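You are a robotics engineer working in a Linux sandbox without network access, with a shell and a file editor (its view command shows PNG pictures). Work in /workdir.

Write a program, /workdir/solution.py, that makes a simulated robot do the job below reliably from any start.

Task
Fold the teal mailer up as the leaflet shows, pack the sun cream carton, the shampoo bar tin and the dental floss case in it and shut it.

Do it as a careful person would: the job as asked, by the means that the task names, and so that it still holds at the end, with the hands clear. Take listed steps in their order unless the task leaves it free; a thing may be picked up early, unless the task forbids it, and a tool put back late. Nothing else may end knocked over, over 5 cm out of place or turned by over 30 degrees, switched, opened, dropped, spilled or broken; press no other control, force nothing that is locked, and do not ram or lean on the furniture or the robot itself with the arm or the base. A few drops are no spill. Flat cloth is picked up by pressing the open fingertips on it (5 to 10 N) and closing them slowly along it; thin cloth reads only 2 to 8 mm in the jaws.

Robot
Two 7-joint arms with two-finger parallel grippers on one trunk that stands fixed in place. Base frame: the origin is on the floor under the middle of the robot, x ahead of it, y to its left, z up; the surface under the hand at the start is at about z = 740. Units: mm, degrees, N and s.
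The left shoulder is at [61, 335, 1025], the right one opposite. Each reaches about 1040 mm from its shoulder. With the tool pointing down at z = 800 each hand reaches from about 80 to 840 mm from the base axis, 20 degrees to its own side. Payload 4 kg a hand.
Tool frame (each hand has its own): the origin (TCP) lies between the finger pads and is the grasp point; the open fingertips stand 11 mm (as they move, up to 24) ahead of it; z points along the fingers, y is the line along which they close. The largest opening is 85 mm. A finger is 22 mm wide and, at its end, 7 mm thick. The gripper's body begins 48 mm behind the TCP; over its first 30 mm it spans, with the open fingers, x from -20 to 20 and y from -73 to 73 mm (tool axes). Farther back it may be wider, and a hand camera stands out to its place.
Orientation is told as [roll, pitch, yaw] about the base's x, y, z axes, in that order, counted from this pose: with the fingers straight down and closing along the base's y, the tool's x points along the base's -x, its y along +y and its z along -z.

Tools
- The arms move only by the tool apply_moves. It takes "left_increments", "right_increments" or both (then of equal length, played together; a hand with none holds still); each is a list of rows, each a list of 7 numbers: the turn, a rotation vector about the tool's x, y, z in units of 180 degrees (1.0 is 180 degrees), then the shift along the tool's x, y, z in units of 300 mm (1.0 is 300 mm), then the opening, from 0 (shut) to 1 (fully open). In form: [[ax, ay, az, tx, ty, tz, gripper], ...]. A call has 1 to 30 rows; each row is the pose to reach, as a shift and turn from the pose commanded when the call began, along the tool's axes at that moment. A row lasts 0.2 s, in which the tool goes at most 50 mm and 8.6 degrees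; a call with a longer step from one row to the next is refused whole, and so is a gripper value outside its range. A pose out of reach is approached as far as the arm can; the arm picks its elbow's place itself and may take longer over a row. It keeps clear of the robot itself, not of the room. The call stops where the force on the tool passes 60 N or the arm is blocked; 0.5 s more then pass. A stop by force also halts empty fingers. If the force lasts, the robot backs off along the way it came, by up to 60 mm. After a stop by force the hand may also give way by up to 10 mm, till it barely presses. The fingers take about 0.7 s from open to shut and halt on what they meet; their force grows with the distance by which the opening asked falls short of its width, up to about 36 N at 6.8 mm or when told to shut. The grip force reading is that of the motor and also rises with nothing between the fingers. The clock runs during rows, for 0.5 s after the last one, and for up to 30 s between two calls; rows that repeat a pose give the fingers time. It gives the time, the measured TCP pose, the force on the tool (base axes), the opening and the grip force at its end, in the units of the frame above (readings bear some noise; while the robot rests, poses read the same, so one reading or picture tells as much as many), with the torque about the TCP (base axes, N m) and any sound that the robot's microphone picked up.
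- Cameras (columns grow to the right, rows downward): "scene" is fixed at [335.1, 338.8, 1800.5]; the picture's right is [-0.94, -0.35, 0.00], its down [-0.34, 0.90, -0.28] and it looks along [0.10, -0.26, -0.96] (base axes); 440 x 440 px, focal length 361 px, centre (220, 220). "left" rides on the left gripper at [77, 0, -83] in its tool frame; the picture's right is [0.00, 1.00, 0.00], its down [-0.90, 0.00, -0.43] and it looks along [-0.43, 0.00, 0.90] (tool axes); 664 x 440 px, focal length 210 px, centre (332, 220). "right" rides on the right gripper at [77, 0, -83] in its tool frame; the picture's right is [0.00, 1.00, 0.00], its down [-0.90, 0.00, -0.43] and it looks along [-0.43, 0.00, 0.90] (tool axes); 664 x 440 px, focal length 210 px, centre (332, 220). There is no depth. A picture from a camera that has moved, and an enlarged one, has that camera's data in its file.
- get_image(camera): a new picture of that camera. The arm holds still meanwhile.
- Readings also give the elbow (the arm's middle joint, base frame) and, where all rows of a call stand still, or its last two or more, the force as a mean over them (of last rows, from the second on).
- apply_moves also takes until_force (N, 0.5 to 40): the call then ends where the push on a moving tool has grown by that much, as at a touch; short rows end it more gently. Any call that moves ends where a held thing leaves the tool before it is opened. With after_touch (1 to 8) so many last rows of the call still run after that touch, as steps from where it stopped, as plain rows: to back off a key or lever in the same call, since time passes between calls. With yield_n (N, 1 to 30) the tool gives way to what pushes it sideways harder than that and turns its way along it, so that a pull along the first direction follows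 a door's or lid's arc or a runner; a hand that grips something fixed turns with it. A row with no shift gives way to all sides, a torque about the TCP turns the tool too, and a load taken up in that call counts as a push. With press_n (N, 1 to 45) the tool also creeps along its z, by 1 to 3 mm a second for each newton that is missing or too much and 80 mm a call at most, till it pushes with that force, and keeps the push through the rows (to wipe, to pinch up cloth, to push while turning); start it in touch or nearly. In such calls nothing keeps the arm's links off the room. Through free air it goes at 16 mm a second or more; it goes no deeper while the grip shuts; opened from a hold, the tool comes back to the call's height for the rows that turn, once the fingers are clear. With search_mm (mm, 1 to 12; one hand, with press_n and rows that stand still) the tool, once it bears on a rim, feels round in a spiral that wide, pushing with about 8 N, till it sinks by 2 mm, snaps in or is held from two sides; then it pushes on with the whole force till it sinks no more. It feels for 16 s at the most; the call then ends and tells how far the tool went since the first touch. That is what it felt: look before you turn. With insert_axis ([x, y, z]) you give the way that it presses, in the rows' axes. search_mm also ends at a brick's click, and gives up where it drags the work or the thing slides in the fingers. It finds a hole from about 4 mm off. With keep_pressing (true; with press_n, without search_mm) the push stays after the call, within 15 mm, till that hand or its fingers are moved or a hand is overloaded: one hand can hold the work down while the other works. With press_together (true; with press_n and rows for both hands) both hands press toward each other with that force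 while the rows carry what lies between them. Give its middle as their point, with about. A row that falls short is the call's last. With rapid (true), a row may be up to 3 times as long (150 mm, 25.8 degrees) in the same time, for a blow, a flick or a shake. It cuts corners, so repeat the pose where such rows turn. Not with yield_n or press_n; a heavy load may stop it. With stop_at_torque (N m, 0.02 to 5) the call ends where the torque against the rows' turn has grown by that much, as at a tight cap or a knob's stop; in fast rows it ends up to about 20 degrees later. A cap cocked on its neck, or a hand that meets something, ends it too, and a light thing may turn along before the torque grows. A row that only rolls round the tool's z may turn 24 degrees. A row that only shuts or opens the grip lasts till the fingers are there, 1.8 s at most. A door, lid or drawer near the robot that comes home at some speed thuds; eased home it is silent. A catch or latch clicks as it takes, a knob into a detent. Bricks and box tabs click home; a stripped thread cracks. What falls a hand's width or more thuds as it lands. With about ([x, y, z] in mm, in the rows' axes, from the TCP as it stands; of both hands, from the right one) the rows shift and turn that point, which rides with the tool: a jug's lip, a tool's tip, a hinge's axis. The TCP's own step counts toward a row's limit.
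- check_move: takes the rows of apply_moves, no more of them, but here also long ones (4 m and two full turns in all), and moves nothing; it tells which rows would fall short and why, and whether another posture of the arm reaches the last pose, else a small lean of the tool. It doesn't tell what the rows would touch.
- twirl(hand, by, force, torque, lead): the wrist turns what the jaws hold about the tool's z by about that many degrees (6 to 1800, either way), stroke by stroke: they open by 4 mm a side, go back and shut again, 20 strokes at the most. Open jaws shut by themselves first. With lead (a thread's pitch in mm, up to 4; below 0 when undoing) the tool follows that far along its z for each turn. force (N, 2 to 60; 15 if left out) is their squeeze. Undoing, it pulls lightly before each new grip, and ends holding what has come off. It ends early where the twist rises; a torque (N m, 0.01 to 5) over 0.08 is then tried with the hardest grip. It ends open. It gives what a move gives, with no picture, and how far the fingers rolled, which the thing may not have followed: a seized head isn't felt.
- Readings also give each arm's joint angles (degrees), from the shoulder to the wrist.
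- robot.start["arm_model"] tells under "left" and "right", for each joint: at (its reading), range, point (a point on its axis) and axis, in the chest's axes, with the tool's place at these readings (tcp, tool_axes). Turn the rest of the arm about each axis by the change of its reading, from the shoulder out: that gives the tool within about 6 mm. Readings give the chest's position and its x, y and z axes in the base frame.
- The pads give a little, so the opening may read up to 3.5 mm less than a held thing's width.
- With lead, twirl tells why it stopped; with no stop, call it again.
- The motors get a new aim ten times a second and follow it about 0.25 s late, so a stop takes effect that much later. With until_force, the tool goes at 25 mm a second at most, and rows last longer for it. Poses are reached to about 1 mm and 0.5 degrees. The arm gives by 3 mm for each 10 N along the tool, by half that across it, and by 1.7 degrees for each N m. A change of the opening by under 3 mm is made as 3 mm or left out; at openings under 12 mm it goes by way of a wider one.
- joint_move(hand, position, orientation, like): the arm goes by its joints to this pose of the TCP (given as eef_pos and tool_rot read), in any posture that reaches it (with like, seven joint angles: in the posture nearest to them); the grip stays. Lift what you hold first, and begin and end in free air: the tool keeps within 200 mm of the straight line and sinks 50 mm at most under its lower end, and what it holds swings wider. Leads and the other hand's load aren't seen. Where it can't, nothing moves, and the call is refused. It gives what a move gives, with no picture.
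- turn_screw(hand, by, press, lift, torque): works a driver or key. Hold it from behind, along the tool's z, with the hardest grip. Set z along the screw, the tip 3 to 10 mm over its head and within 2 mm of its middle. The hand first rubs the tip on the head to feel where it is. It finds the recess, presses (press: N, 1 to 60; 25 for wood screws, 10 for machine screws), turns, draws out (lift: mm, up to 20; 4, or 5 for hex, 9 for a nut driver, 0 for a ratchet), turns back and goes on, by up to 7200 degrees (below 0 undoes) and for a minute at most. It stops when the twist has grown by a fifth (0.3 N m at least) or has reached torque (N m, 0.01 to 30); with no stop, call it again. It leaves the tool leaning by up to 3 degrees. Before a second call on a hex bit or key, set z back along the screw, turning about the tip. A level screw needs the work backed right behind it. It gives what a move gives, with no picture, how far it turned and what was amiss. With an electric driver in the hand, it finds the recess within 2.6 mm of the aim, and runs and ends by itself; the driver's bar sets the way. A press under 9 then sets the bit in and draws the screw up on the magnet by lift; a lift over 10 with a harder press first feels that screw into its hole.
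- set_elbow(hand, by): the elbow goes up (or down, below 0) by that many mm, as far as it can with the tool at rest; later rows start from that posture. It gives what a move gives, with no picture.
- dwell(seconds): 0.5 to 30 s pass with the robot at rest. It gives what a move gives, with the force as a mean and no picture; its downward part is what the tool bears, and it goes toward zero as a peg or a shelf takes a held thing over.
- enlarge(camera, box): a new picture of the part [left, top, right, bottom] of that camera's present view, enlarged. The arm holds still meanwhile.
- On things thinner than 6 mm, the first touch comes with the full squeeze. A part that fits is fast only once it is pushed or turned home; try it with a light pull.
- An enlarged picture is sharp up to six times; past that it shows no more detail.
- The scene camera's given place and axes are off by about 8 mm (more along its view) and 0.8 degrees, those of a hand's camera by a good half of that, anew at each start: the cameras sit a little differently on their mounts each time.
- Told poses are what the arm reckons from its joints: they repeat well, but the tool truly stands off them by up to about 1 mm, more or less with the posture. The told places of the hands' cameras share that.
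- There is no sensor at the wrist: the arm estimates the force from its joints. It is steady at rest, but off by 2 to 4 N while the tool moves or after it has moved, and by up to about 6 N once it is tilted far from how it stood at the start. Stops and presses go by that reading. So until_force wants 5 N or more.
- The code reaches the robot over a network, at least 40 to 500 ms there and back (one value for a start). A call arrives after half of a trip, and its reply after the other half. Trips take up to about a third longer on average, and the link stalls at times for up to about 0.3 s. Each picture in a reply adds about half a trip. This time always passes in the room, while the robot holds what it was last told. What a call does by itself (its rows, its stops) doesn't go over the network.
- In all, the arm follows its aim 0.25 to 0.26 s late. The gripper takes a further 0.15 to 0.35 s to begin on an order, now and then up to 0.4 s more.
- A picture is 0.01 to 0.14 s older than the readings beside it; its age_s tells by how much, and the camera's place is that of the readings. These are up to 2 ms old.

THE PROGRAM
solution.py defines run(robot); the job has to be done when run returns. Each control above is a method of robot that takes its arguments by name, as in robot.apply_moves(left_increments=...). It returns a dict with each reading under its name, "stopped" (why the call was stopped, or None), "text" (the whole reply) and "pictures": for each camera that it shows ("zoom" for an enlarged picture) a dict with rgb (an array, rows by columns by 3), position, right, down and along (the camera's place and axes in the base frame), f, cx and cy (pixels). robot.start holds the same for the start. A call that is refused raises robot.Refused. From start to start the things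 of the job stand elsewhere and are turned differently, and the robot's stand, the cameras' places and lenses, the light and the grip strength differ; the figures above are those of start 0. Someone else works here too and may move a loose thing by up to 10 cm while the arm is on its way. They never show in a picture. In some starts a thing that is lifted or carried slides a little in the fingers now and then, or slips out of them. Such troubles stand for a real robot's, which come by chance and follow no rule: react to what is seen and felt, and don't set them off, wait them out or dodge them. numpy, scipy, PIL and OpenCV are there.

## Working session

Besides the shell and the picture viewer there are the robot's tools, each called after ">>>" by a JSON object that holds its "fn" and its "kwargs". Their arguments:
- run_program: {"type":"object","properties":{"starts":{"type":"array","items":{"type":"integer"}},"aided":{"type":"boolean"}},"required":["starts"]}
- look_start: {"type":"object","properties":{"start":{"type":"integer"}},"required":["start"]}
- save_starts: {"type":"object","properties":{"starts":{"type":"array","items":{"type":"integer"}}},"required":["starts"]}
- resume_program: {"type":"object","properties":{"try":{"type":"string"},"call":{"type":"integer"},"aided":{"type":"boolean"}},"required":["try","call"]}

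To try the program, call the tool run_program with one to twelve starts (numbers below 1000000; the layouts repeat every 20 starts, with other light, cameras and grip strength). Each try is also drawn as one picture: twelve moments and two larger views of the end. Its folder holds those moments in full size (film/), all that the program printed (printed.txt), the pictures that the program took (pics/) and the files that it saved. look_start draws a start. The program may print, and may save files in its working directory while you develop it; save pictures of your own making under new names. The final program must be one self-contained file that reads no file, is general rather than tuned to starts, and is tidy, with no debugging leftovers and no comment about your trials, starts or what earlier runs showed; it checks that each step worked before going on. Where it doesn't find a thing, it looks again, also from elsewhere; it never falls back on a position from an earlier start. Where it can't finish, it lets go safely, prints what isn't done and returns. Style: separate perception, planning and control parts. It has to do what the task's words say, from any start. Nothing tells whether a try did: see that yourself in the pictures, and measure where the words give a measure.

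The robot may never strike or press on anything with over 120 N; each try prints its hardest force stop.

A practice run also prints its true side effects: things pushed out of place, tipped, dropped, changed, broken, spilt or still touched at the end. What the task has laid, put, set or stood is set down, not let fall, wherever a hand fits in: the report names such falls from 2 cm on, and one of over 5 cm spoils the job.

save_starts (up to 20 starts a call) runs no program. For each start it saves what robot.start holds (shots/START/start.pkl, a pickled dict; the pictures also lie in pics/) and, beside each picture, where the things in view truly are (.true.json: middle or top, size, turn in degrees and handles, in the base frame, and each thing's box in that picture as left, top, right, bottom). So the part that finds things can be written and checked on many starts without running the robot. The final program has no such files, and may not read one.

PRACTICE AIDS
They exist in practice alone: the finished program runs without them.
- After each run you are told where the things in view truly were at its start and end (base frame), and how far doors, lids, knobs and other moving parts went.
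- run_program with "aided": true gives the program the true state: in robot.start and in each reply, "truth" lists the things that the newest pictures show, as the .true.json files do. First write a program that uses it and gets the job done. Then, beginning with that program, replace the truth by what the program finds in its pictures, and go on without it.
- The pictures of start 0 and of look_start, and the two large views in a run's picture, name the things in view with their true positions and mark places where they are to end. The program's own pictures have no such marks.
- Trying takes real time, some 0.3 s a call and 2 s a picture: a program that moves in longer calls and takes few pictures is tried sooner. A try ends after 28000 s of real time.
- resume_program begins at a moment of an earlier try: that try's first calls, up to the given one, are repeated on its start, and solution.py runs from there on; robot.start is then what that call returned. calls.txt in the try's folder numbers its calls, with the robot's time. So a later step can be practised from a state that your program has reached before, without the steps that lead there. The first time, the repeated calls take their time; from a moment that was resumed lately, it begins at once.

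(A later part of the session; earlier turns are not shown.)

```bash
cd /workdir/src && cat a_geometry.py c_plan.py
```

```text
"""Fold a flat roll-end mailer, pack three toiletries in it and shut it.

Units are mm, degrees and newtons; poses are 4x4 matrices. The mailer's frame lies on the
table under the middle of its floor panel: u points toward the lid, v to the left, w up.
`side` is +1 for the left and -1 for the right, of the robot and of the mailer alike.

The parts are: geometry and models, perception, planning (hand paths), control, the job.
"""
import re
from collections import namedtuple
from functools import partial

import cv2
import numpy as np
from scipy.spatial.transform import Rotation

# ======================================================================================
# Geometry and models
# ======================================================================================

TABLE = 740.0
LEFT, RIGHT = 1, -1
HAND = {LEFT: "left", RIGHT: "right"}
U, V, W = np.eye(3)
TOOL_AT_REST = np.diag([-1.0, 1.0, -1.0])


def sin(degrees):
    return np.sin(np.radians(degrees))


def cos(degrees):
    return np.cos(np.radians(degrees))


def unit(vector):
    return np.asarray(vector, float) / np.linalg.norm(vector)


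def pose(rotation=np.eye(3), position=(0, 0, 0)):
    matrix = np.eye(4)
    matrix[:3, :3], matrix[:3, 3] = rotation, position
    return matrix


def shift(*offset):
    return pose(position=offset)


def turn(axis, degrees, about=(0, 0, 0)):
    """Rotation about a unit axis through a point."""
    x, y, z = axis
    cross = np.array([[0, -z, y], [z, 0, -x], [-y, x, 0]])
    rotation = np.eye(3) + sin(degrees) * cross + (1 - cos(degrees)) * cross @ cross
    return pose(rotation, about - rotation @ about)


def on_table(x, y, yaw):
    return shift(x, y, TABLE) @ turn(W, yaw)


def apply(matrix, points):
    return np.asarray(points, float) @ matrix[:3, :3].T + matrix[:3, 3]


def inverse(matrix):
    return np.linalg.inv(matrix)


def wrap(degrees, period=360.0):
    return (degrees + period / 2) % period - period / 2


# ---- The mailer: panels of 3 mm card, as they lie in the flat blank -------------------

CARD = 3.0
HALF_DEPTH = 66.5    # u of the front and back creases
HALF_WIDTH = 108.5   # v of the side creases
FRONT_EDGE = 139.3   # -u of the front wall's free edge
LID_CREASE = 138.7
TUCK_CREASE = 268.6
WING_CREASE = 97.3
SIDE_EDGE = 258.7    # v of the inner walls' free edges

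Panel = namedtuple("Panel", "parent crease axis outline")


def flap(name, side):
    return HAND[side] + " " + name


def ears(side):
    return [flap("back ear", side), flap("front ear", side)]


def wall(side):
    return [flap("outer wall", side), flap("wall top", side), flap("inner wall", side)]


def _panels():
    def both_sides(half):
        return half + [(u, -v) for u, v in reversed(half)]

    panels = {
        "floor": Panel(None, None, None, both_sides([(-HALF_DEPTH, HALF_WIDTH), (HALF_DEPTH, HALF_WIDTH)])),
        "front": Panel("floor", -HALF_DEPTH * U, V, both_sides([(-FRONT_EDGE, 105), (-HALF_DEPTH, 105)])),
        "back": Panel("floor", HALF_DEPTH * U, -V, both_sides([(HALF_DEPTH, 105), (LID_CREASE, 105)])),
        "lid": Panel("back", LID_CREASE * U, -V, both_sides([(LID_CREASE, 97.3), (TUCK_CREASE, 97.3)])),
        "tuck": Panel("lid", TUCK_CREASE * U, -V,
                      both_sides([(TUCK_CREASE, 92), (319, 92), (331, 83.5), (335.3, 72)])),
    }
    ear = [(71, 105), (137, 105), (133.5, 145), (120.5, 166.8), (71, 166.8)]
    flaps = {
        "back ear": ("back", 105, ear),
        "front ear": ("front", 105, [(-u, v) for u, v in ear]),
        "outer wall": ("floor", HALF_WIDTH, [(-69.5, HALF_WIDTH), (69.5, HALF_WIDTH), (69.5, 181.4), (-69.5, 181.4)]),
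        "wall top": ("outer wall", 181.4, [(-63, 181.4), (63, 181.4), (63, 188.6), (-63, 188.6)]),
        "inner wall": ("wall top", 188.6, [(-63, 188.6), (63, 188.6), (60, SIDE_EDGE), (-60, SIDE_EDGE)]),
        "wing": ("lid", WING_CREASE, [(141, WING_CREASE), (262.5, WING_CREASE), (239.3, 160.3), (197, 160.3),
                                      (177, 149), (162, 135), (148, 116)]),
    }
    for side in HAND:
        for name, (parent, crease, outline) in flaps.items():
            panels[flap(name, side)] = Panel(flap(parent, side) if parent in flaps else parent,
                                             side * crease * V, side * U, [(u, side * v) for u, v in outline])
    return panels


PANELS = _panels()


def folded(angles):
    """Where each panel goes, in the mailer's frame, with its creases bent by these angles."""
    places = {}
    for name, panel in PANELS.items():
        place = places.get(panel.parent, np.eye(4))
        if angles.get(name):
            place = place @ turn(panel.axis, angles[name], panel.crease + CARD / 2 * W)
        places[name] = place
    return places


def frame_of(state):
    """A thing's frame. A state is a dict: x, y, yaw and, for the mailer, its crease angles."""
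    return on_table(state["x"], state["y"], state["yaw"])


def frame_between(start, end, share):
    return on_table(*(start[name] + share * (end[name] - start[name]) for name in ("x", "y", "yaw")))


# ---- The robot ------------------------------------------------------------------------

OPEN = 85.0
HALF_FINGER = 11.0
WRIST = 310.0   # from the TCP back to the wrist
SHOULDER = {LEFT: (61, 335, 1025), RIGHT: (61, -335, 1025)}


def tip_reach(gap):
    """How far the fingertips stand ahead of the TCP at this opening."""
    return np.sqrt(57.15 ** 2 - (gap / 2 - 5.2) ** 2) - 32.9


def chain(joints, count=4):
    """Balls (x, y, z, radius) strung along a line of balls."""
    joints = np.array(joints, float)
    return np.vstack([np.linspace(a, b, count) for a, b in zip(joints, joints[1:])])


def gripper_balls(tool, gap):
    """Balls (x, y, z, radius) that cover a hand."""
    half, tip = gap / 2, tip_reach(gap)
    balls = [chain([(0, 0, -80, 36), (0, 0, -160, 47), (0, 0, -WRIST, 47)], 5),
             chain([(50, 0, -100, 18), (82, 0, -100, 18)], 2), chain([(58, -28, -155, 24), (58, 28, -155, 24)], 3)]
    for s in (1, -1):
        balls.append(chain([(0, s * (half + 3.5), tip - 8, 11), (0, s * (half + 6), tip - 35, 12),
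                            (0, s * (half + 22), tip - 50, 17), (0, s * (56 + gap / 7), -65 - gap / 3.2, 17)]))
        balls.append(chain([(0, s * (half + 6), tip - 40, 17), (0, s * 13, -62, 18)]))
    balls = np.vstack(balls)
    balls[:, :3] = apply(tool, balls[:, :3])
    return balls


# ======================================================================================
# Planning: the hands' strokes, in the mailer's frame unless told otherwise
# ======================================================================================

Way = namedtuple("Way", "tool gap")   # the TCP's pose and the opening (None keeps it)
# paths: {side: waypoints}; step: mm a row at most; settle: rows to stand still at the end
Stroke = namedtuple("Stroke", "paths step settle")


def stroke(side, path, step=30.0, settle=0):
    return Stroke({side: path}, step, settle)


def together(left, right, step=30.0, settle=0):
    return Stroke({LEFT: left, RIGHT: right}, step, settle)


def difference(start, end):
    """Shift and rotation vector (degrees) from one pose to another, in the first one's axes."""
    change = inverse(start) @ end
    return change[:3, 3], Rotation.from_matrix(change[:3, :3]).as_rotvec(degrees=True)


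def between(start, end, share):
    offset, spin = difference(start.tool, end.tool)
    change = pose(Rotation.from_rotvec(spin * share, degrees=True).as_matrix(), offset * share)
    return Way(start.tool @ change, start.gap + (end.gap - start.gap) * share)


def moved(matrix, way):
    return Way(matrix @ way.tool, way.gap)


def raised(way, height):
    return moved(shift(0, 0, height), way)


def backed(way, distance):
    return Way(way.tool @ shift(0, 0, -distance), way.gap)


def opened(way, gap):
    return Way(way.tool, gap)


def pointing(along, camera):
    """Tool axes with the fingers along one direction and the camera toward another."""
    z = unit(along)
    x = unit(camera - z * (camera @ z))
    return np.column_stack([x, np.cross(z, x), z])


def slanting(toward, degrees):
    """A direction that leans this far from straight down."""
    return unit(toward) * sin(degrees) - W * cos(degrees)


def heading(degrees):
    return np.array([cos(degrees), sin(degrees), 0])


def from_side(side, elevation):
    """The direction of fingers that come in from this side."""
    return slanting(-side * V, 90 - elevation)


def at(point, axes, gap):
    """The waypoint that has the TCP at a point."""
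    return Way(pose(axes, point), gap)


def tips_at(point, axes, gap):
    """The waypoint that has a point midway between the fingertips."""
    return backed(at(point, axes, gap), tip_reach(gap))


def edge_at(point, axes, gap):
    """The waypoint that has the fingertips' corner away from the camera at a point."""
    return tips_at(HALF_FINGER * axes[:, 0] + point, axes, gap)


# ---- Where to look from (base frame) --------------------------------------------------

def lookout(x, y, height, toward, lean):
    """A waypoint above the table, with the fingers leaning toward the camera's heading."""
    axes = pointing(slanting(heading(toward), lean), slanting(heading(toward), lean + 90))
    return at([x, y, TABLE + height], axes, OPEN)


HOME = {LEFT: lookout(450, 480, 260, -90, 45), RIGHT: lookout(450, -130, 260, 90, 45)}
HOME_POSTURE = {LEFT: [-68, 46, -48, 78, -7, 88, 116], RIGHT: [-43, 33, -59, 108, -22, 48, 95]}
SURVEY = {LEFT: [lookout(500, 270, 310, -150, 12), lookout(430, 190, 310, 20, 0)],
          RIGHT: [lookout(450, 70, 300, 150, 12), lookout(420, 60, 300, -20, 0)]}
ITEM_LOOKOUTS = [lookout(480, -230, 300, 90, 0), lookout(560, -60, 300, 150, 0), lookout(380, -330, 300, 30, 0)]


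def beside(side, box):
    """Where an idle hand waits, with the mailer in view."""
    return lookout(np.clip(box["x"], 420, 480), np.clip(box["y"], 100, 310) + side * 250, 240, -side * 90, 50)


# ---- The front wall: its edge is slid out over the table's edge and lifted from below ---

NEAREST_EDGE = 194.0   # a finger that dips below the table any nearer would meet the robot's stand
LIFT_POINT = np.array([-FRONT_EDGE, -40, 0])


def overhanging_edge(table_edge):
    """The x at which the blank's front edge is wanted."""
    return max(NEAREST_EDGE + 2, table_edge - 26)


def dragged(box, table_edge):
    """The blank's state once it overhangs the table squarely."""
    return {**box, "x": overhanging_edge(table_edge) + FRONT_EDGE, "y": box["y"] + 55 * sin(box["yaw"]), "yaw": 0.0}


def plan_drag(box, goal):
    """Push the flat blank along by the edges of its side panels (base frame)."""
    travel = {side: apply(frame_of(box), side * 215 * V)[0] - goal["x"] for side in HAND}

    def finger(side, elevation, share, u, w):
        behind = 1 if 0.87 * travel[side] + 0.13 * travel[-side] > 0 else -1
        way = edge_at([behind * u, side * 220, w], pointing(from_side(side, elevation), -side * V), 0)
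        return moved(frame_between(box, goal, share), way)

    def wrist_room(side, elevation):
        return min(280, np.linalg.norm(apply(finger(side, elevation, 0, 85, 0).tool, -WRIST * W) - SHOULDER[side]))

    elevations = {side: max((76, 38), key=lambda elevation: wrist_room(side, elevation)) for side in HAND}

    def both(keys, step, settle=0):
        return Stroke({side: [finger(side, elevations[side], *key) for key in keys] for side in HAND}, step, settle)

    return [both([(0, 85, 80)], 45), both([(0, 85, 10)], 30), both([(0, 85, 0)], 4),
            both([(share, 68, 0) for share in np.linspace(0, 1, 11)], 12, settle=2),
            both([(1, 80, 4), (1, 80, 120)], 30)]


def pinning(height):
    """The left hand's place for pinning the floor down."""
    return tips_at([45, -30, height], pointing(slanting([-1, -0.8, 0], 45), W), 0)


def plan_front(table_u):
    """Strokes that get ready, fold the front wall over and let it spring back."""
    def finger(u, w, lean=12):
        u = min(u, table_u - 3) if w < 2 else u
        return edge_at([u, LIFT_POINT[1], w], pointing(slanting(U, lean), -U), 0)

    def on_wall(angle):
        u, _, w = apply(folded({"front": angle})["front"], (-HALF_DEPTH - 52) * U)
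        return finger(u, w, 0)

    lift = [(-143, 8), (-138, -20), (-130, -20), (-129, -8), (-128, 0), (-127, 2), (-122, 10), (-115, 20),
            (-105, 28), (-92, 35)]
    ready = [together([pinning(110), pinning(40)], [finger(-148, 130), finger(-148, 60)], 45),
             stroke(LEFT, [pinning(13)])]
    fold = [stroke(RIGHT, [finger(u, w) for u, w in lift], settle=1),
            stroke(RIGHT, [on_wall(angle) for angle in (90, 100, 110, 120, 130, 140, 148)], settle=2)]
    leave = [stroke(RIGHT, [on_wall(angle) for angle in range(148, 79, -10)] + [finger(-100, 55, 0), finger(-100, 150, 0)]),
             stroke(LEFT, [pinning(110)])]
    return ready, fold, leave


# ---- Holding the mailer by its front wall ---------------------------------------------

FRONT_HINGE = np.array([-HALF_DEPTH, 0, CARD / 2])


def front_grasp(side):
    return at([-HALF_DEPTH, side * 48, 58], pointing(from_side(side, 68), -side * V), 51)


def tipping(side, degrees, pivot):
    """Tips this side of the mailer up, about a line `pivot` mm to the other side."""
    return turn(side * U, degrees, -side * pivot * V)


# ---- The back wall: tipping the blank frees a lid wing, by which the lid is swung over --

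def plan_back(grasp, box):
    """Strokes that take the wing, fold the back wall over and let go; the right hand has `grasp`."""
    def holder(tip=0.0, give=0.0):
        return moved(tipping(LEFT, tip, 263) @ turn(V, -give, FRONT_HINGE), grasp)

    def on_wing(back, lid, wing=0.0, tip=0.0, gap=0.0):
        floor = tipping(LEFT, tip, 263) @ turn(V, 0.44 * tip, FRONT_HINGE)
        panel = folded({"back": back, "lid": lid, "left wing": wing})["left wing"]
        return moved(floor @ panel, at([213, 148, CARD / 2], pointing(-V, U), gap))

    def swing(keys, settle):
        return together([on_wing(back, lid, wing, tip) for back, lid, wing, tip, _ in keys],
                        [holder(tip, give) for _, _, _, tip, give in keys], settle=settle)

    # keys: angles of the back wall, lid and wing, the blank's tip and the front wall's give
    phases = [[(40 * k, 8 * min(1, 3 * k), 10 * k, 18 * (1 - k), 0) for k in np.linspace(0, 1, 7)[1:]],
              [(back, 8 * (90 - back) / 50, 10 * (90 - back) / 50, 0, 0) for back in range(50, 91, 10)],
              [(back, 0.9 * (90 - back), 0, 0, (back - 90) / 4) for back in range(100, 131, 10)],
              [(back, 0.9 * (90 - back), 0, 0, 10) for back in (138, 145)]]
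    begun = box.get("back", 0) + box.get("lid", 0) > 15
    tip = 0 if begun else 18
    wing = on_wing(box["back"], box["lid"], gap=60) if begun else on_wing(0, 0, tip=tip, gap=60)
    take = [stroke(LEFT, [raised(backed(wing, 70), 60)], 45), stroke(RIGHT, [holder(tip)], 10, settle=1),
            stroke(LEFT, [backed(wing, 70), wing])]
    fold = [swing(keys, 1) for keys in phases[begun:]]
    last = on_wing(85, -25, gap=60)
    leave = [swing([(back, -25 - 0.41 * (back - 85), 0, 0, 0) for back in range(145, 84, -10)], 1),
             stroke(LEFT, [last], settle=2), stroke(LEFT, [backed(last, 80)])]
    return take, fold, leave


# ---- Ears and wings: one finger sweeps the flap round, then both crease it --------------

def plan_ear(side, end):
    """Fold in an ear of the back wall (end +1) or of the front wall (end -1)."""
    def finger(inward, v, gap):
        axes = pointing(from_side(side, np.interp(v, [140, 150, 190], [15, 20, 30])), W)
        return tips_at([end * (HALF_DEPTH - inward + gap / 2), side * v, 40], axes, gap)

    def path(*points):
        return [finger(*point) for point in points]

    return [stroke(side, path((-48, 200, 85), (-48, 148, 85)), 45),
            stroke(side, path((-15, 148, 85), (15, 146, 85), (34, 131, 85), (44, 107, 85), (40, 84, 85), (33, 67, 70)), 15),
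            stroke(side, path((24, 60, 36), (18, 60, 19.4)), 5, settle=3),
            stroke(side, path((48, 62, 49.5), (48, 112, 51), (48, 190, 85)), 15)]


def plan_wing(side):
    lid = folded({"back": 89, "lid": -18})["lid"]
    axes = pointing([-sin(15), -side * cos(15), 0], U)

    def path(*points):
        return [moved(lid, tips_at([LID_CREASE + 62, side * (WING_CREASE + out), CARD / 2 + inward - gap / 2], axes, gap))
                for inward, out, gap in points]

    sweep = [(-10, 52, 85), (22, 48, 85), (42, 32, 85), (50, 4, 85)]
    return [stroke(side, path((-40, 120, 85), (-40, 52, 85)), 45),
            stroke(side, path(*sweep, (44, -21, 85), (35, -38, 70)), 15),
            stroke(side, path((24, -43, 36), (12.7, -45, 14.2)), 5, settle=3),
            stroke(side, path((48, -43, 55), (48, 7, 57), (48, 85, 85)), 15)]


def plan_tuck(side):
    """Strokes that take the tuck flap by its end, and fold it over and let go."""
    def on_tuck(angle, gap=0.0):
        panel = folded({"back": 89, "lid": -22, "tuck": angle})["tuck"]
        return moved(panel, at([TUCK_CREASE + 45, side * 74, CARD / 2], pointing([-sin(35), -side * cos(35), 0], U), gap))

    take = [stroke(side, [backed(on_tuck(0, 60), 90), on_tuck(0, 60)], 45)]
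    fold = [stroke(side, [on_tuck(angle) for angle in range(8, 113, 8)], settle=2),
            stroke(side, [on_tuck(angle) for angle in np.linspace(112, 60, 7)[1:]]),
            stroke(side, [on_tuck(60, 30)], settle=1), stroke(side, [backed(on_tuck(60, 30), 90)])]
    return take, fold


# ---- The side walls -------------------------------------------------------------------

WALL_U = -8.0   # where along a side wall the fingers work


def wall_finger(side, v, w, elevation, gap=0.0):
    """The waypoint that has the finger nearer to the floor's middle at v, w."""
    point = [WALL_U, side * (v + gap / 2 * sin(elevation)), w - gap / 2 * cos(elevation)]
    return tips_at(point, pointing(from_side(side, elevation), U), gap)


def under_wall(side, angle):
    """The shut fingers under a side panel that stands at this angle."""
    v, w = HALF_WIDTH + 123 * cos(angle) + 6 * sin(angle), CARD / 2 + 123 * sin(angle) - 6 * cos(angle)
    return wall_finger(side, v, w, max(25, angle - 40))


def plan_raise_flat_wall(side, grasp):
    """The holding hand tips the mailer so that the fingers get under its side panel, which they raise."""
    tip, height, elevation = (tipping(side, 10, 110), 45, 20) if side == LEFT else (tipping(side, 14, 263), 58, 25)
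    return [stroke(side, [wall_finger(side, 280, 130, 25), wall_finger(side, 295, 75, 25)], 45),
            stroke(-side, [moved(tip, grasp)], 10),
            stroke(side, [wall_finger(side, v, height, elevation) for v in (270, 215)]),
            stroke(-side, [grasp], 10),
            stroke(side, [under_wall(side, angle) for angle in (35, 50, 65, 78, 90)], 15)]


def plan_lower_wall(side):
    return [stroke(side, [under_wall(side, angle) for angle in (70, 50, 35)]
                   + [wall_finger(side, 290, 80, 25), wall_finger(side, 290, 170, 30)])]


def plan_raise_creased_wall(side):
    return [stroke(side, [wall_finger(side, 290, 170, 30), wall_finger(side, 280, 70, 25), under_wall(side, 30)], 45),
            stroke(side, [under_wall(side, angle) for angle in (35, 50, 65, 78, 90)], 15)]


def plan_steady_ears(side):
    """Strokes that draw the back wall upright by its ear and press both ears down, and that let go."""
    def on_ear(back, height):
        u, _, w = apply(folded({"back": back})["back"], [HALF_DEPTH + 67.4, 0, 33.5])
        return tips_at([u - 38, side * 107, w + height], pointing(-W, -side * V), 76)

    press = [(66, 0), (72, -1.5), (78, -2), (83, -2), (87, -2)]
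    return ([stroke(side, [on_ear(66, 90), on_ear(66, 8)], 45),
             stroke(side, [on_ear(*key) for key in press], 5, settle=2)],
            [stroke(side, [on_ear(87, 90)])])


def plan_roll(side):
    """One finger keeps the outer wall upright while the other rolls the inner wall in and down."""
    def path(*points):
        return [wall_finger(side, *point) for point in points]

    low = wall_finger(side, 100, 7, 90, 10)
    return [stroke(side, path((88, 120, 55, 20), (74, 112, 60, 55)), 10),
            stroke(side, path((62, 95, 66, 64), (57, 79, 70, 61)), 10),
            stroke(side, path((58, 64, 75, 56), (63, 52, 80, 49)), 6),
            stroke(side, path((74.5, 36, 90, 38), (74.5, 7, 90, 38)), 6),
            stroke(side, path((86, 7, 90, 25)), 5, settle=2),
            stroke(side, [opened(low, 0)], 4, settle=4),
            stroke(side, [opened(low, 42)], settle=3),
            stroke(side, path((84, 100, 90, 42)))]


def on_wall_top(side, u, height):
    """The shut fingers this far above a rolled wall, which they press until its tabs are home."""
    return tips_at([u, side * 104, 76 + height], pointing(-W, U), 0)


# ---- Packing --------------------------------------------------------------------------

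PLACES = {TIN: (-23, 27), FLOSS: (31, 27), CARTON: (4, -38)}   # u, v on the mailer's floor
PACKING_LEAN = 8.0    # keeps the wrist off the lid
CARRY_HEIGHT = 32.0   # clears the other things


def item_grasp(centre, floor, camera, width, spare):
    """Fingers `spare` mm wider than a thing, their tips just above what it lies on."""
    axes = pointing(slanting(-heading(camera), PACKING_LEAN), heading(camera))
    return opened(tips_at([*centre, floor + 5], axes, width), width + spare)


def above(seen, camera, box):
    """A waypoint (base frame) that has the camera right over a thing, and clears the mailer's lid."""
    x, y = seen.centre - 77 * heading(camera)[:2]
    near_mailer = np.linalg.norm(seen.centre - [box["x"], box["y"]]) < 280
    return lookout(x, y, 280 if near_mailer else 170, camera, 0)


def over_mailer(box, aside=0.0):
    """A waypoint (base frame) that shows the inside of the mailer."""
    return lookout(box["x"] - 15, box["y"] - 60 + aside, 280, 90, 15)


def choose_grasp(item, seen, obstacles):
    """The camera's heading and the width to grasp at which the hand best clears these points."""
    length, width, _ = seen.size
    if item.round and length == width:
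        options = [(camera, width) for camera in range(0, 171, 15)]
    else:
        options = [(seen.heading, width)] + [(seen.heading + 90, length)] * (length < 60)
    options = [(wrap(camera - 90, 180) + 90, across) for camera, across in options]

    def merit(option):
        way = item_grasp(seen.centre, TABLE + seen.floor, *option, 20)
        balls = gripper_balls(way.tool, way.gap)
        room = np.linalg.norm(balls[:, None, :3] - obstacles, axis=2) - balls[:, 3:]
        return min(room.min(), 4) + 0.3 * option[1] - 0.02 * abs(option[0] - 120)

    return max(options, key=merit)


def plan_place(item, width):
    """Strokes that bring a thing in over the right wall and set it down, and that leave."""
    u, v = PLACES[item]
    down = opened(item_grasp((u, v), CARD - 0.5, 180, width, 0), 0)
    outside = [moved(shift(0, out - v, height), down) for out, height in ((-260, CARRY_HEIGHT + BOARD), (-190, 92))]
    return ([stroke(RIGHT, [*outside, raised(down, 92), raised(down, 20)]),
             stroke(RIGHT, [down], 6, settle=1)],
            [stroke(RIGHT, [opened(down, width + 10)], settle=2), stroke(RIGHT, [opened(raised(down, 200), None)], 40)])


# ---- Shutting: the left hand closes the lid from behind, the right one guides the tuck in -

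def on_lid(angle, slack=0.0, press=0.0, short=0.0):
    """One finger behind the back wall and the other on the lid."""
    upper = apply(folded({"back": 90, "lid": angle})["lid"], [LID_CREASE + 55, 0, press])
    span = upper - [68 + slack, 0, 45]
    gap, dive = min(np.linalg.norm(span), 84), max(10, np.degrees(np.arctan2(-span[0], span[2])))
    across = np.array([-sin(dive), 0, cos(dive)])
    return backed(tips_at(upper - across * gap / 2, pointing(slanting(-U, 90 - dive), -V), gap), short)


def plan_shut():
    """Strokes that shut the lid, and that leave."""
    def guide(u, w):
        return edge_at([u, 0, w], pointing(slanting(U, 75), W), 60)

    def on_tuck(angle):
        u, _, w = apply(folded({"back": 90, "lid": 54, "tuck": angle})["tuck"], (TUCK_CREASE + 50) * U)
        return guide(u, w)

    shut = [together([raised(on_lid(-24, short=90), 80), on_lid(-24, short=90), on_lid(-24, short=15)],
                     [guide(-150, 130), guide(-130, 50), guide(-80, 40)], 45),
            stroke(RIGHT, [guide(-73.7, 40)], 5)]
    shut += [stroke(LEFT, [on_lid(angle, slack=3)], 8) for angle in (-10, 10, 25, 40, 54)]
    shut += [stroke(LEFT, [on_lid(55)], settle=1), stroke(RIGHT, [guide(-135, 50), guide(-135, 150), on_tuck(45)])]
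    shut += [stroke(RIGHT, [on_tuck(angle)], 8) for angle in (70, 90, 110)]
    shut += [together([on_lid(angle)], [guide(u, w)], step) for angle, u, w, step
             in ((58, -55, 85, 5), (63, -56, 84, 3), (69, -62, 83, 3))]
    shut += [stroke(RIGHT, [guide(-110, 90), guide(-130, 130)]),
             stroke(LEFT, [on_lid(80, slack=2), on_lid(90, slack=2)], 5),
             stroke(LEFT, [on_lid(90, slack=2, press=5)], 3, settle=3)]
    return shut, [stroke(LEFT, [on_lid(90, slack=2, short=100)], 20)]
```

```bash
cd /workdir/src && cat d_control.py e_job.py
```

```text
# ======================================================================================
# Control
# ======================================================================================

class Mishap(Exception):
    """A step did not go as planned."""


class Arms:
    """Moves the two hands through waypoints."""

    ROWS_PER_CALL = 30
    TURN_PER_ROW = 8.0

    def __init__(self, robot):
        self.robot = robot
        self.reading = robot.start
        self.clicks = 0
        self.loaded = set()   # the hands that have something between their fingers
        self.aim = {side: Way(self.tool(side), min(OPEN, self.width(side))) for side in HAND}

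    def read(self, side, name):
        return np.array(self.reading[f"{HAND[side]}_{name}"], float)

    def tool(self, side):
        rotation = Rotation.from_euler("xyz", self.read(side, "tool_rot"), degrees=True).as_matrix()
        return pose(rotation @ TOOL_AT_REST, self.read(side, "eef_pos"))

    def width(self, side):
        return float(self.read(side, "width"))

    def twisted(self, side):
        """Whether the arm has got into a posture that leaves its joints little room."""
        joints = self.read(side, "joint angles")
        return joints[5] < -15 or abs(joints[4]) > 100 or abs(joints[2]) > 100

    def picture(self, side):
        return self.robot.get_image(camera=HAND[side])["pictures"][HAND[side]]

    def _note(self, reply):
        self.reading = reply
        self.clicks += str(reply.get("heard", "")).count("click")

    def resync(self, side):
        """Take the measured pose as the commanded one."""
        self.aim[side] = Way(self.tool(side), self.aim[side].gap)

    def wait(self, seconds):
        self._note(self.robot.dwell(seconds=seconds))

    def jump(self, side, way, like):
        """Go by the joints, through free air, into a posture near the given one."""
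        rpy = Rotation.from_matrix(way.tool[:3, :3] @ TOOL_AT_REST).as_euler("xyz", degrees=True)
        self._note(self.robot.joint_move(hand=HAND[side], position=way.tool[:3, 3].tolist(),
                                         orientation=rpy.tolist(), like=list(like)))
        self.resync(side)

    def _rows(self, paths, step):
        """Cut paths of equally many waypoints into rows that are short enough to play."""
        rows, last = [], {side: self.aim[side] for side in paths}
        for ways in zip(*paths.values()):
            goals = {side: opened(way, last[side].gap if way.gap is None else way.gap) for side, way in zip(paths, ways)}
            count = 1
            for side, goal in goals.items():
                offset, spin = difference(last[side].tool, goal.tool)
                count = max(count, np.linalg.norm(offset) / step, np.linalg.norm(spin) / self.TURN_PER_ROW)
            count = int(np.ceil(count))
            rows += [{side: between(last[side], goals[side], (k + 1) / count) for side in paths} for k in range(count)]
            last = goals
        return rows

    def _send(self, rows, **options):
        """One call; tells why it was stopped, if it was."""
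        increments = {}
        for side in rows[0]:
            steps = [(*difference(self.aim[side].tool, row[side].tool), row[side].gap) for row in rows]
            increments[f"{HAND[side]}_increments"] = [
                [*(spin / 180).tolist(), *(offset / 300).tolist(), float(np.clip(gap / OPEN, 0, 1))]
                for offset, spin, gap in steps]
        self._note(self.robot.apply_moves(**increments, **options))
        self.aim.update(rows[-1])
        for side in rows[0]:
            offset, spin = difference(self.aim[side].tool, self.tool(side))
            yielding = 0.7 * np.linalg.norm(self.read(side, "wrist_force"))
            if self.reading["stopped"] or np.linalg.norm(offset) > 4 + yielding or np.linalg.norm(spin) > 4 + yielding:
                self.resync(side)
        return self.reading["stopped"]

    def _follow(self, paths, step, settle, **options):
        rows = self._rows(paths, step)
        rows += rows[-1:] * settle
        while rows:
            batch, rows = rows[:self.ROWS_PER_CALL], rows[self.ROWS_PER_CALL:]
            stopped = self._send(batch, **options)
            if stopped:
                harmless = "left the tool" in stopped and not any(HAND[side] + " hand" in stopped for side in self.loaded)
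                if not harmless:
                    raise Mishap(stopped)
                rows = batch[int(re.search(r"row (\d+)", stopped).group(1)):] + rows
            rows = self._rows({side: [row[side] for row in rows] for side in paths}, 49.0)

    def play(self, strokes, frame=np.eye(4), **options):
        """Play strokes that are given in this frame."""
        for paths, step, settle in strokes:
            self._follow({side: [moved(frame, way) for way in path] for side, path in paths.items()},
                         step, settle, **options)

    def go(self, side, way):
        self.play([stroke(side, [way], 45)])

    def grip(self, side, width):
        """Shut the fingers on something this wide; tells whether they have it."""
        self.play([stroke(side, [opened(self.aim[side], 0)], settle=2)])
        if self.has(side, width):
            self.loaded.add(side)
        return side in self.loaded

    def has(self, side, width):
        return max(1.5, width - 5) < self.width(side) < width + 4

    def let_go(self, side, gap):
        self.loaded.discard(side)
        self.play([stroke(side, [opened(self.aim[side], gap)], settle=2)])

    def push(self, side, way, newtons, step):
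        """Go toward a waypoint until the force has grown by so much; tells whether it did."""
        try:
            self.play([stroke(side, [way], step)], until_force=newtons)
        except Mishap:
            return True
        return False

    def press_down(self, side, newtons):
        """Press straight down, and keep pressing until this hand is moved."""
        down = self.aim[side].tool[:3, :3].T @ -W
        self._send([{side: self.aim[side]}] * 6, press_n=newtons, keep_pressing=True, insert_axis=down.tolist())
        self.resync(side)


# ======================================================================================
# The job
# ======================================================================================

class Job:
    """The steps in the leaflet's order. Each one looks at what it did and tells whether it worked."""

    TRIES = 4
    WELL_SEEN = 0.45   # the support that a fit of the mailer needs

    def __init__(self, robot):
        self.robot = robot
        self.arms = Arms(robot)
        self.eyes = Eyes(self.arms)
        self.box = {}          # the mailer's state, as last seen
        self.holder = None     # the hand that holds its front wall
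        self.table_edge = None
        self.items = {}        # the last sighting of each thing

    def steps(self):
        """Each step's name, its method and the creases that it bends."""
        steps = [("find the mailer", self.survey, []),
                 ("fold up the front wall", self.fold_front, ["front"]),
                 ("fold up the back wall", self.fold_back, ["back", "lid"])]
        steps += [(f"fold in the {HAND[side]} ears", partial(self.fold_ears, side), ears(side)) for side in (LEFT, RIGHT)]
        steps += [(f"lock the {HAND[side]} wall", partial(self.lock_wall, side), wall(side)) for side in (RIGHT, LEFT)]
        steps += [("slide the mailer over for packing", self.make_ready, [])]
        steps += [(f"pack the {item.name}", partial(self.pack, item), []) for item in PLACES]
        steps += [("fold the tuck flap", self.fold_tuck, ["tuck"])]
        steps += [(f"fold in the {HAND[side]} wing", partial(self.fold_wing, side), [flap("wing", side)])
                  for side in (RIGHT, LEFT)]
        return steps + [("shut the lid", self.shut, ["lid", "tuck"])]

    def run(self):
        steps = self.steps()
        while steps and self.attempt(*steps[0]):
            steps.pop(0)
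        if steps:
            self.back_off()
            print("Not done:", ", ".join(name for name, _, _ in steps))
        else:
            print("The mailer is folded, packed and shut.")

    def attempt(self, name, step, creases):
        for again in range(self.TRIES):
            try:
                if again and self.box:
                    self.back_off()
                    self.look({crease: self.box.get(crease, 0) for crease in creases})
                if step():
                    return True
                print(f"Could not {name}: it does not look right")
            except (Mishap, self.robot.Refused) as trouble:
                print(f"Could not {name}: {trouble}")
        return False

    # ---- Looking ----------------------------------------------------------------------

    def look_around(self):
        """Views of the table's middle from all sides."""
        views = []
        for side in HAND:
            for way in [*SURVEY[side], HOME[side]]:
                self.arms.go(side, way)
                views.append(self.eyes.view(side))
        return views

    def survey(self):
        """Find the flat mailer and the table's edge, and calibrate the cameras on the mailer."""
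        for side in HAND:
            self.arms.jump(side, HOME[side], HOME_POSTURE[side])
        views = self.look_around()
        box, _ = find_mailer({}, views)
        if not box:
            return False
        box, mounts = calibrate(box, views)
        self.table_edge = find_table_edge(views, box["y"])
        if support(box, views) > 0.75 and self.table_edge:
            self.box, self.eyes.mounts = box, mounts
        return bool(self.box)

    def park(self, box=None):
        """Take the hands that hold nothing aside."""
        ways = {side: beside(side, box or self.box) for side in HAND if side != self.holder}
        for side, way in ways.items():
            if not np.allclose(way.tool, self.arms.aim[side].tool, atol=[0.1, 0.1, 0.1, 25]):
                self.arms.go(side, way)
                self.arms.resync(side)
            if self.arms.twisted(side):
                self.arms.jump(side, way, HOME_POSTURE[side])

    def look(self, expected=None):
        """Update the mailer's state, given the angles that some creases are now expected to have."""
        expected = expected or {}
        guess = {**self.box, **expected}
        self.park()
        views = [self.eyes.view(side) for side in HAND if side != self.holder]
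        box, share = fit_mailer(guess, views, expected)
        if share < self.WELL_SEEN:
            box, share = find_mailer(guess, views, expected)
        if share < self.WELL_SEEN and not self.holder:
            box, share = find_mailer(guess, self.look_around(), [*expected, "back", "lid"])
        if share < self.WELL_SEEN:
            raise Mishap("the mailer is not where or as it should be")
        self.box = box
        return box

    # ---- Handling the mailer ----------------------------------------------------------

    def play(self, strokes):
        self.arms.play(strokes, frame_of(self.box))

    def grasp(self):
        """The holding hand's waypoint in the mailer's frame."""
        return moved(inverse(frame_of(self.box)), self.arms.aim[self.holder])

    def hold(self, side):
        if self.holder == side:
            return
        if self.holder:
            self.release()
            self.look()
        self.play([stroke(side, [backed(front_grasp(side), 90), front_grasp(side)], 45)])
        if not self.arms.grip(side, CARD):
            raise Mishap("the fingers missed the front wall")
        self.holder, self.box["front"] = side, 90

    def release(self):
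        side, self.holder = self.holder, None
        self.arms.let_go(side, 42)
        self.arms.go(side, backed(self.arms.aim[side], 90))

    def carry(self, side, x, y, yaw=0.0):
        """Slide the mailer to a place, and keep hold of it."""
        self.hold(side)
        grasp, goal = self.grasp(), {"x": x, "y": y, "yaw": yaw}
        self.park(goal)
        shares = np.linspace(0, 1, 2 + int(abs(yaw - self.box["yaw"]) / 15))[1:]
        path = [moved(frame_between(self.box, goal, share), grasp) for share in shares]
        self.arms.play([stroke(side, path, 20, settle=1)])
        self.box.update(goal)
        self.look()

    def back_off(self):
        """Set down what is carried, open the hands a little and draw them back and up."""
        carrying = {side for side in self.arms.loaded if self.arms.width(side) > 3 * CARD}
        self.holder = None
        self.arms.loaded.clear()
        for side in HAND:
            self.arms.resync(side)
            if self.height(side) > 220:
                continue
            try:
                if side in carrying and self.arms.read(side, "finger_force") > 10:
                    self.arms.push(side, raised(self.arms.aim[side], 24 - self.height(side) - 20), 8, 4)
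                self.arms.let_go(side, min(OPEN, self.arms.width(side) + 12))
                self.arms.go(side, backed(self.arms.aim[side], 70))
                self.arms.go(side, raised(self.arms.aim[side], max(0, 240 - self.height(side))))
            except (Mishap, self.robot.Refused) as trouble:
                print(f"The {HAND[side]} hand is not clear: {trouble}")

    def height(self, side):
        return self.arms.aim[side].tool[2, 3] - TABLE

    # ---- Folding ----------------------------------------------------------------------

    def overhangs(self):
        x, wanted = apply(frame_of(self.box), LIFT_POINT)[0], overhanging_edge(self.table_edge)
        return x > NEAREST_EDGE and abs(x - wanted) < (self.table_edge - wanted) / 3 and abs(self.box["yaw"]) < 4

    def fold_front(self):
        self.look()
        for _ in range(4):
            if not self.overhangs():
                goal = dragged(self.box, self.table_edge)
                self.arms.play(plan_drag(self.box, goal))
                self.box = goal
                self.look()
        overhang = self.table_edge - apply(frame_of(self.box), LIFT_POINT)[0]
        if not 6 < overhang < 45:
            raise Mishap("the blank does not overhang the table")
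        ready, fold, leave = plan_front(overhang - FRONT_EDGE)
        self.play(ready)
        self.arms.press_down(LEFT, 32)
        self.play(fold)
        self.arms.wait(5)
        self.play(leave)
        return self.look({"front": 80})["front"] > 65

    def fold_back(self):
        self.carry(RIGHT, max(375, self.table_edge + 145), 260, 12)
        take, fold, leave = plan_back(self.grasp(), self.box)
        self.play(take)
        if not self.arms.grip(LEFT, CARD):
            raise Mishap("the fingers missed the wing")
        self.play(fold)
        self.arms.wait(5)
        self.arms.loaded.discard(LEFT)
        self.play(leave)
        return self.look({"back": 68, "lid": -20})["back"] > 55

    def fold_ears(self, side):
        if side == RIGHT:
            self.carry(self.holder or LEFT, 440, 300)
        self.hold(-side)
        self.play(plan_ear(side, 1) + plan_ear(side, -1))
        box = self.look(dict.fromkeys(ears(side), 85))
        return all(box[ear] > 55 for ear in ears(side))

    def roll_right_wall(self):
        """The first wall also has to draw the back wall upright, for which the left hand steadies it."""
        if self.box.get("right outer wall", 0) < 20:
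            self.hold(LEFT)
            self.play(plan_raise_flat_wall(RIGHT, self.grasp()) + plan_lower_wall(RIGHT))
            self.box["right outer wall"] = 40
        self.hold(RIGHT)
        press, let_go = plan_steady_ears(LEFT)
        self.play(press)
        self.release()
        self.play(plan_raise_creased_wall(RIGHT) + plan_roll(RIGHT) + let_go)
        self.arms.go(LEFT, beside(LEFT, self.box))

    def roll_left_wall(self):
        self.carry(RIGHT, 440, 240)
        flat = self.box.get("left outer wall", 0) < 20
        self.play((plan_raise_flat_wall(LEFT, self.grasp()) if flat else plan_raise_creased_wall(LEFT)) + plan_roll(LEFT))

    def lock_wall(self, side):
        outer, clicks = wall(side)[0], self.arms.clicks
        if self.box.get(outer, 0) < 80:
            self.roll_left_wall() if side == LEFT else self.roll_right_wall()
        for u in (WALL_U, -38, 30):
            self.play([stroke(side, [on_wall_top(side, u, 24)], settle=1), stroke(side, [on_wall_top(side, u, 4)])])
            self.arms.push(side, moved(frame_of(self.box), on_wall_top(side, u, -18)), 19, 1.0)
            self.play([stroke(side, [on_wall_top(side, u, 45)])])
            if self.arms.clicks - clicks >= 2:
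                break
        box = self.look({**dict.fromkeys(wall(side), 90), "back": 88})
        return all(box[crease] > 75 for crease in wall(side))

    def make_ready(self):
        self.carry(RIGHT, 420, 200)
        self.release()
        box = self.look()
        return np.hypot(box["x"] - 420, box["y"] - 200) < 30 and abs(box["yaw"]) < 10

    def fold_tuck(self):
        self.look()
        self.hold(LEFT)
        take, fold = plan_tuck(RIGHT)
        self.play(take)
        if not self.arms.grip(RIGHT, CARD):
            raise Mishap("the fingers missed the tuck flap")
        self.arms.loaded.discard(RIGHT)
        self.play(fold)
        return self.look({"tuck": 57})["tuck"] > 40

    def fold_wing(self, side):
        self.hold(-side)
        self.play(plan_wing(side))
        return self.look({flap("wing", side): 88})[flap("wing", side)] > 75

    def shut(self):
        if self.box["lid"] < 0:
            self.carry(RIGHT, 450, 140, 90)
            self.release()
            self.look()
        shut, leave = plan_shut()
        self.play(shut)
        self.arms.wait(5)
        self.play(leave)
        return self.look({"lid": 90, "tuck": 90, "left wing": 90, "right wing": 90})["lid"] > 84

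    # ---- Packing ----------------------------------------------------------------------

    def sight_items(self):
        """Note every thing that the right hand sees on the table, and tell which these are."""
        view, found = self.eyes.view(RIGHT), set()
        for item in PLACES:
            for seen in sight_item(item, view):
                if seen.misfit < 0.38 and self.table_edge < seen.centre[0] < 800 and abs(seen.centre[1]) < 600:
                    self.items[item] = seen
                    found.add(item)
                    break
        return found

    def find(self, item):
        """Look for a thing from one place after another."""
        for way in [*ITEM_LOOKOUTS, over_mailer(self.box), over_mailer(self.box, 70)]:
            self.arms.go(RIGHT, way)
            if item in self.sight_items():
                return
        raise Mishap("it is nowhere to be seen")

    def choose_grasp(self, item):
        others = [outline_points(seen) for other, seen in self.items.items() if other != item]
        return choose_grasp(item, self.items[item], np.vstack([MAILER.border_points(MAILER.places(self.box)), *others]))

    def locate(self, item):
        """Sight a thing from right above it or, where that shows only glare, from nearby."""
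        if item not in self.items:
            self.find(item)
        for _ in range(4):
            before = self.items[item]
            way = above(before, self.choose_grasp(item)[0], self.box)
            for aside in (0, 70):
                self.arms.go(RIGHT, moved(shift(0, -aside, 0), way))
                if item in self.sight_items():
                    break
            else:
                self.find(item)
            if np.linalg.norm(self.items[item].centre - before.centre) < 15:
                break
        return self.items[item]

    def pick(self, item):
        """Take a thing, once a last look from close by shows it still there; tells its width in the fingers."""
        for _ in range(3):
            seen = self.locate(item)
            camera, width = self.choose_grasp(item)
            way = item_grasp(seen.centre, TABLE + seen.floor, camera, width, 20)
            self.arms.play([stroke(RIGHT, [opened(raised(way, 100), OPEN)], 40)])
            if item in self.sight_items() and np.linalg.norm(self.items[item].centre - seen.centre) < 10:
                break
        self.arms.play([stroke(RIGHT, [raised(way, seen.size[2] + 8)], settle=1)])
        if self.arms.push(RIGHT, way, 12, 5) or not self.arms.grip(RIGHT, width):
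            raise Mishap("the fingers missed it")
        from_mailer = np.linalg.norm(seen.centre - [self.box["x"], self.box["y"]]) < 200
        self.arms.play([stroke(RIGHT, [opened(raised(way, 92 if from_mailer else CARRY_HEIGHT), 0)], 20)])
        return width

    def pack(self, item):
        width = self.pick(item)
        bring, leave = plan_place(item, width)
        self.play(bring)
        if not self.arms.has(RIGHT, width):
            raise Mishap("it slipped out of the fingers")
        self.arms.loaded.discard(RIGHT)
        self.play(leave)
        centre = apply(frame_of(self.box), [*PLACES[item], 0])[:2]
        self.items[item] = Sighting(centre, self.box["yaw"], self.items[item].size, CARD, 0)
        self.arms.go(RIGHT, over_mailer(self.box))
        return covers_card(self.items[item], self.eyes.view(RIGHT))


def run(robot):
    Job(robot).run()
```

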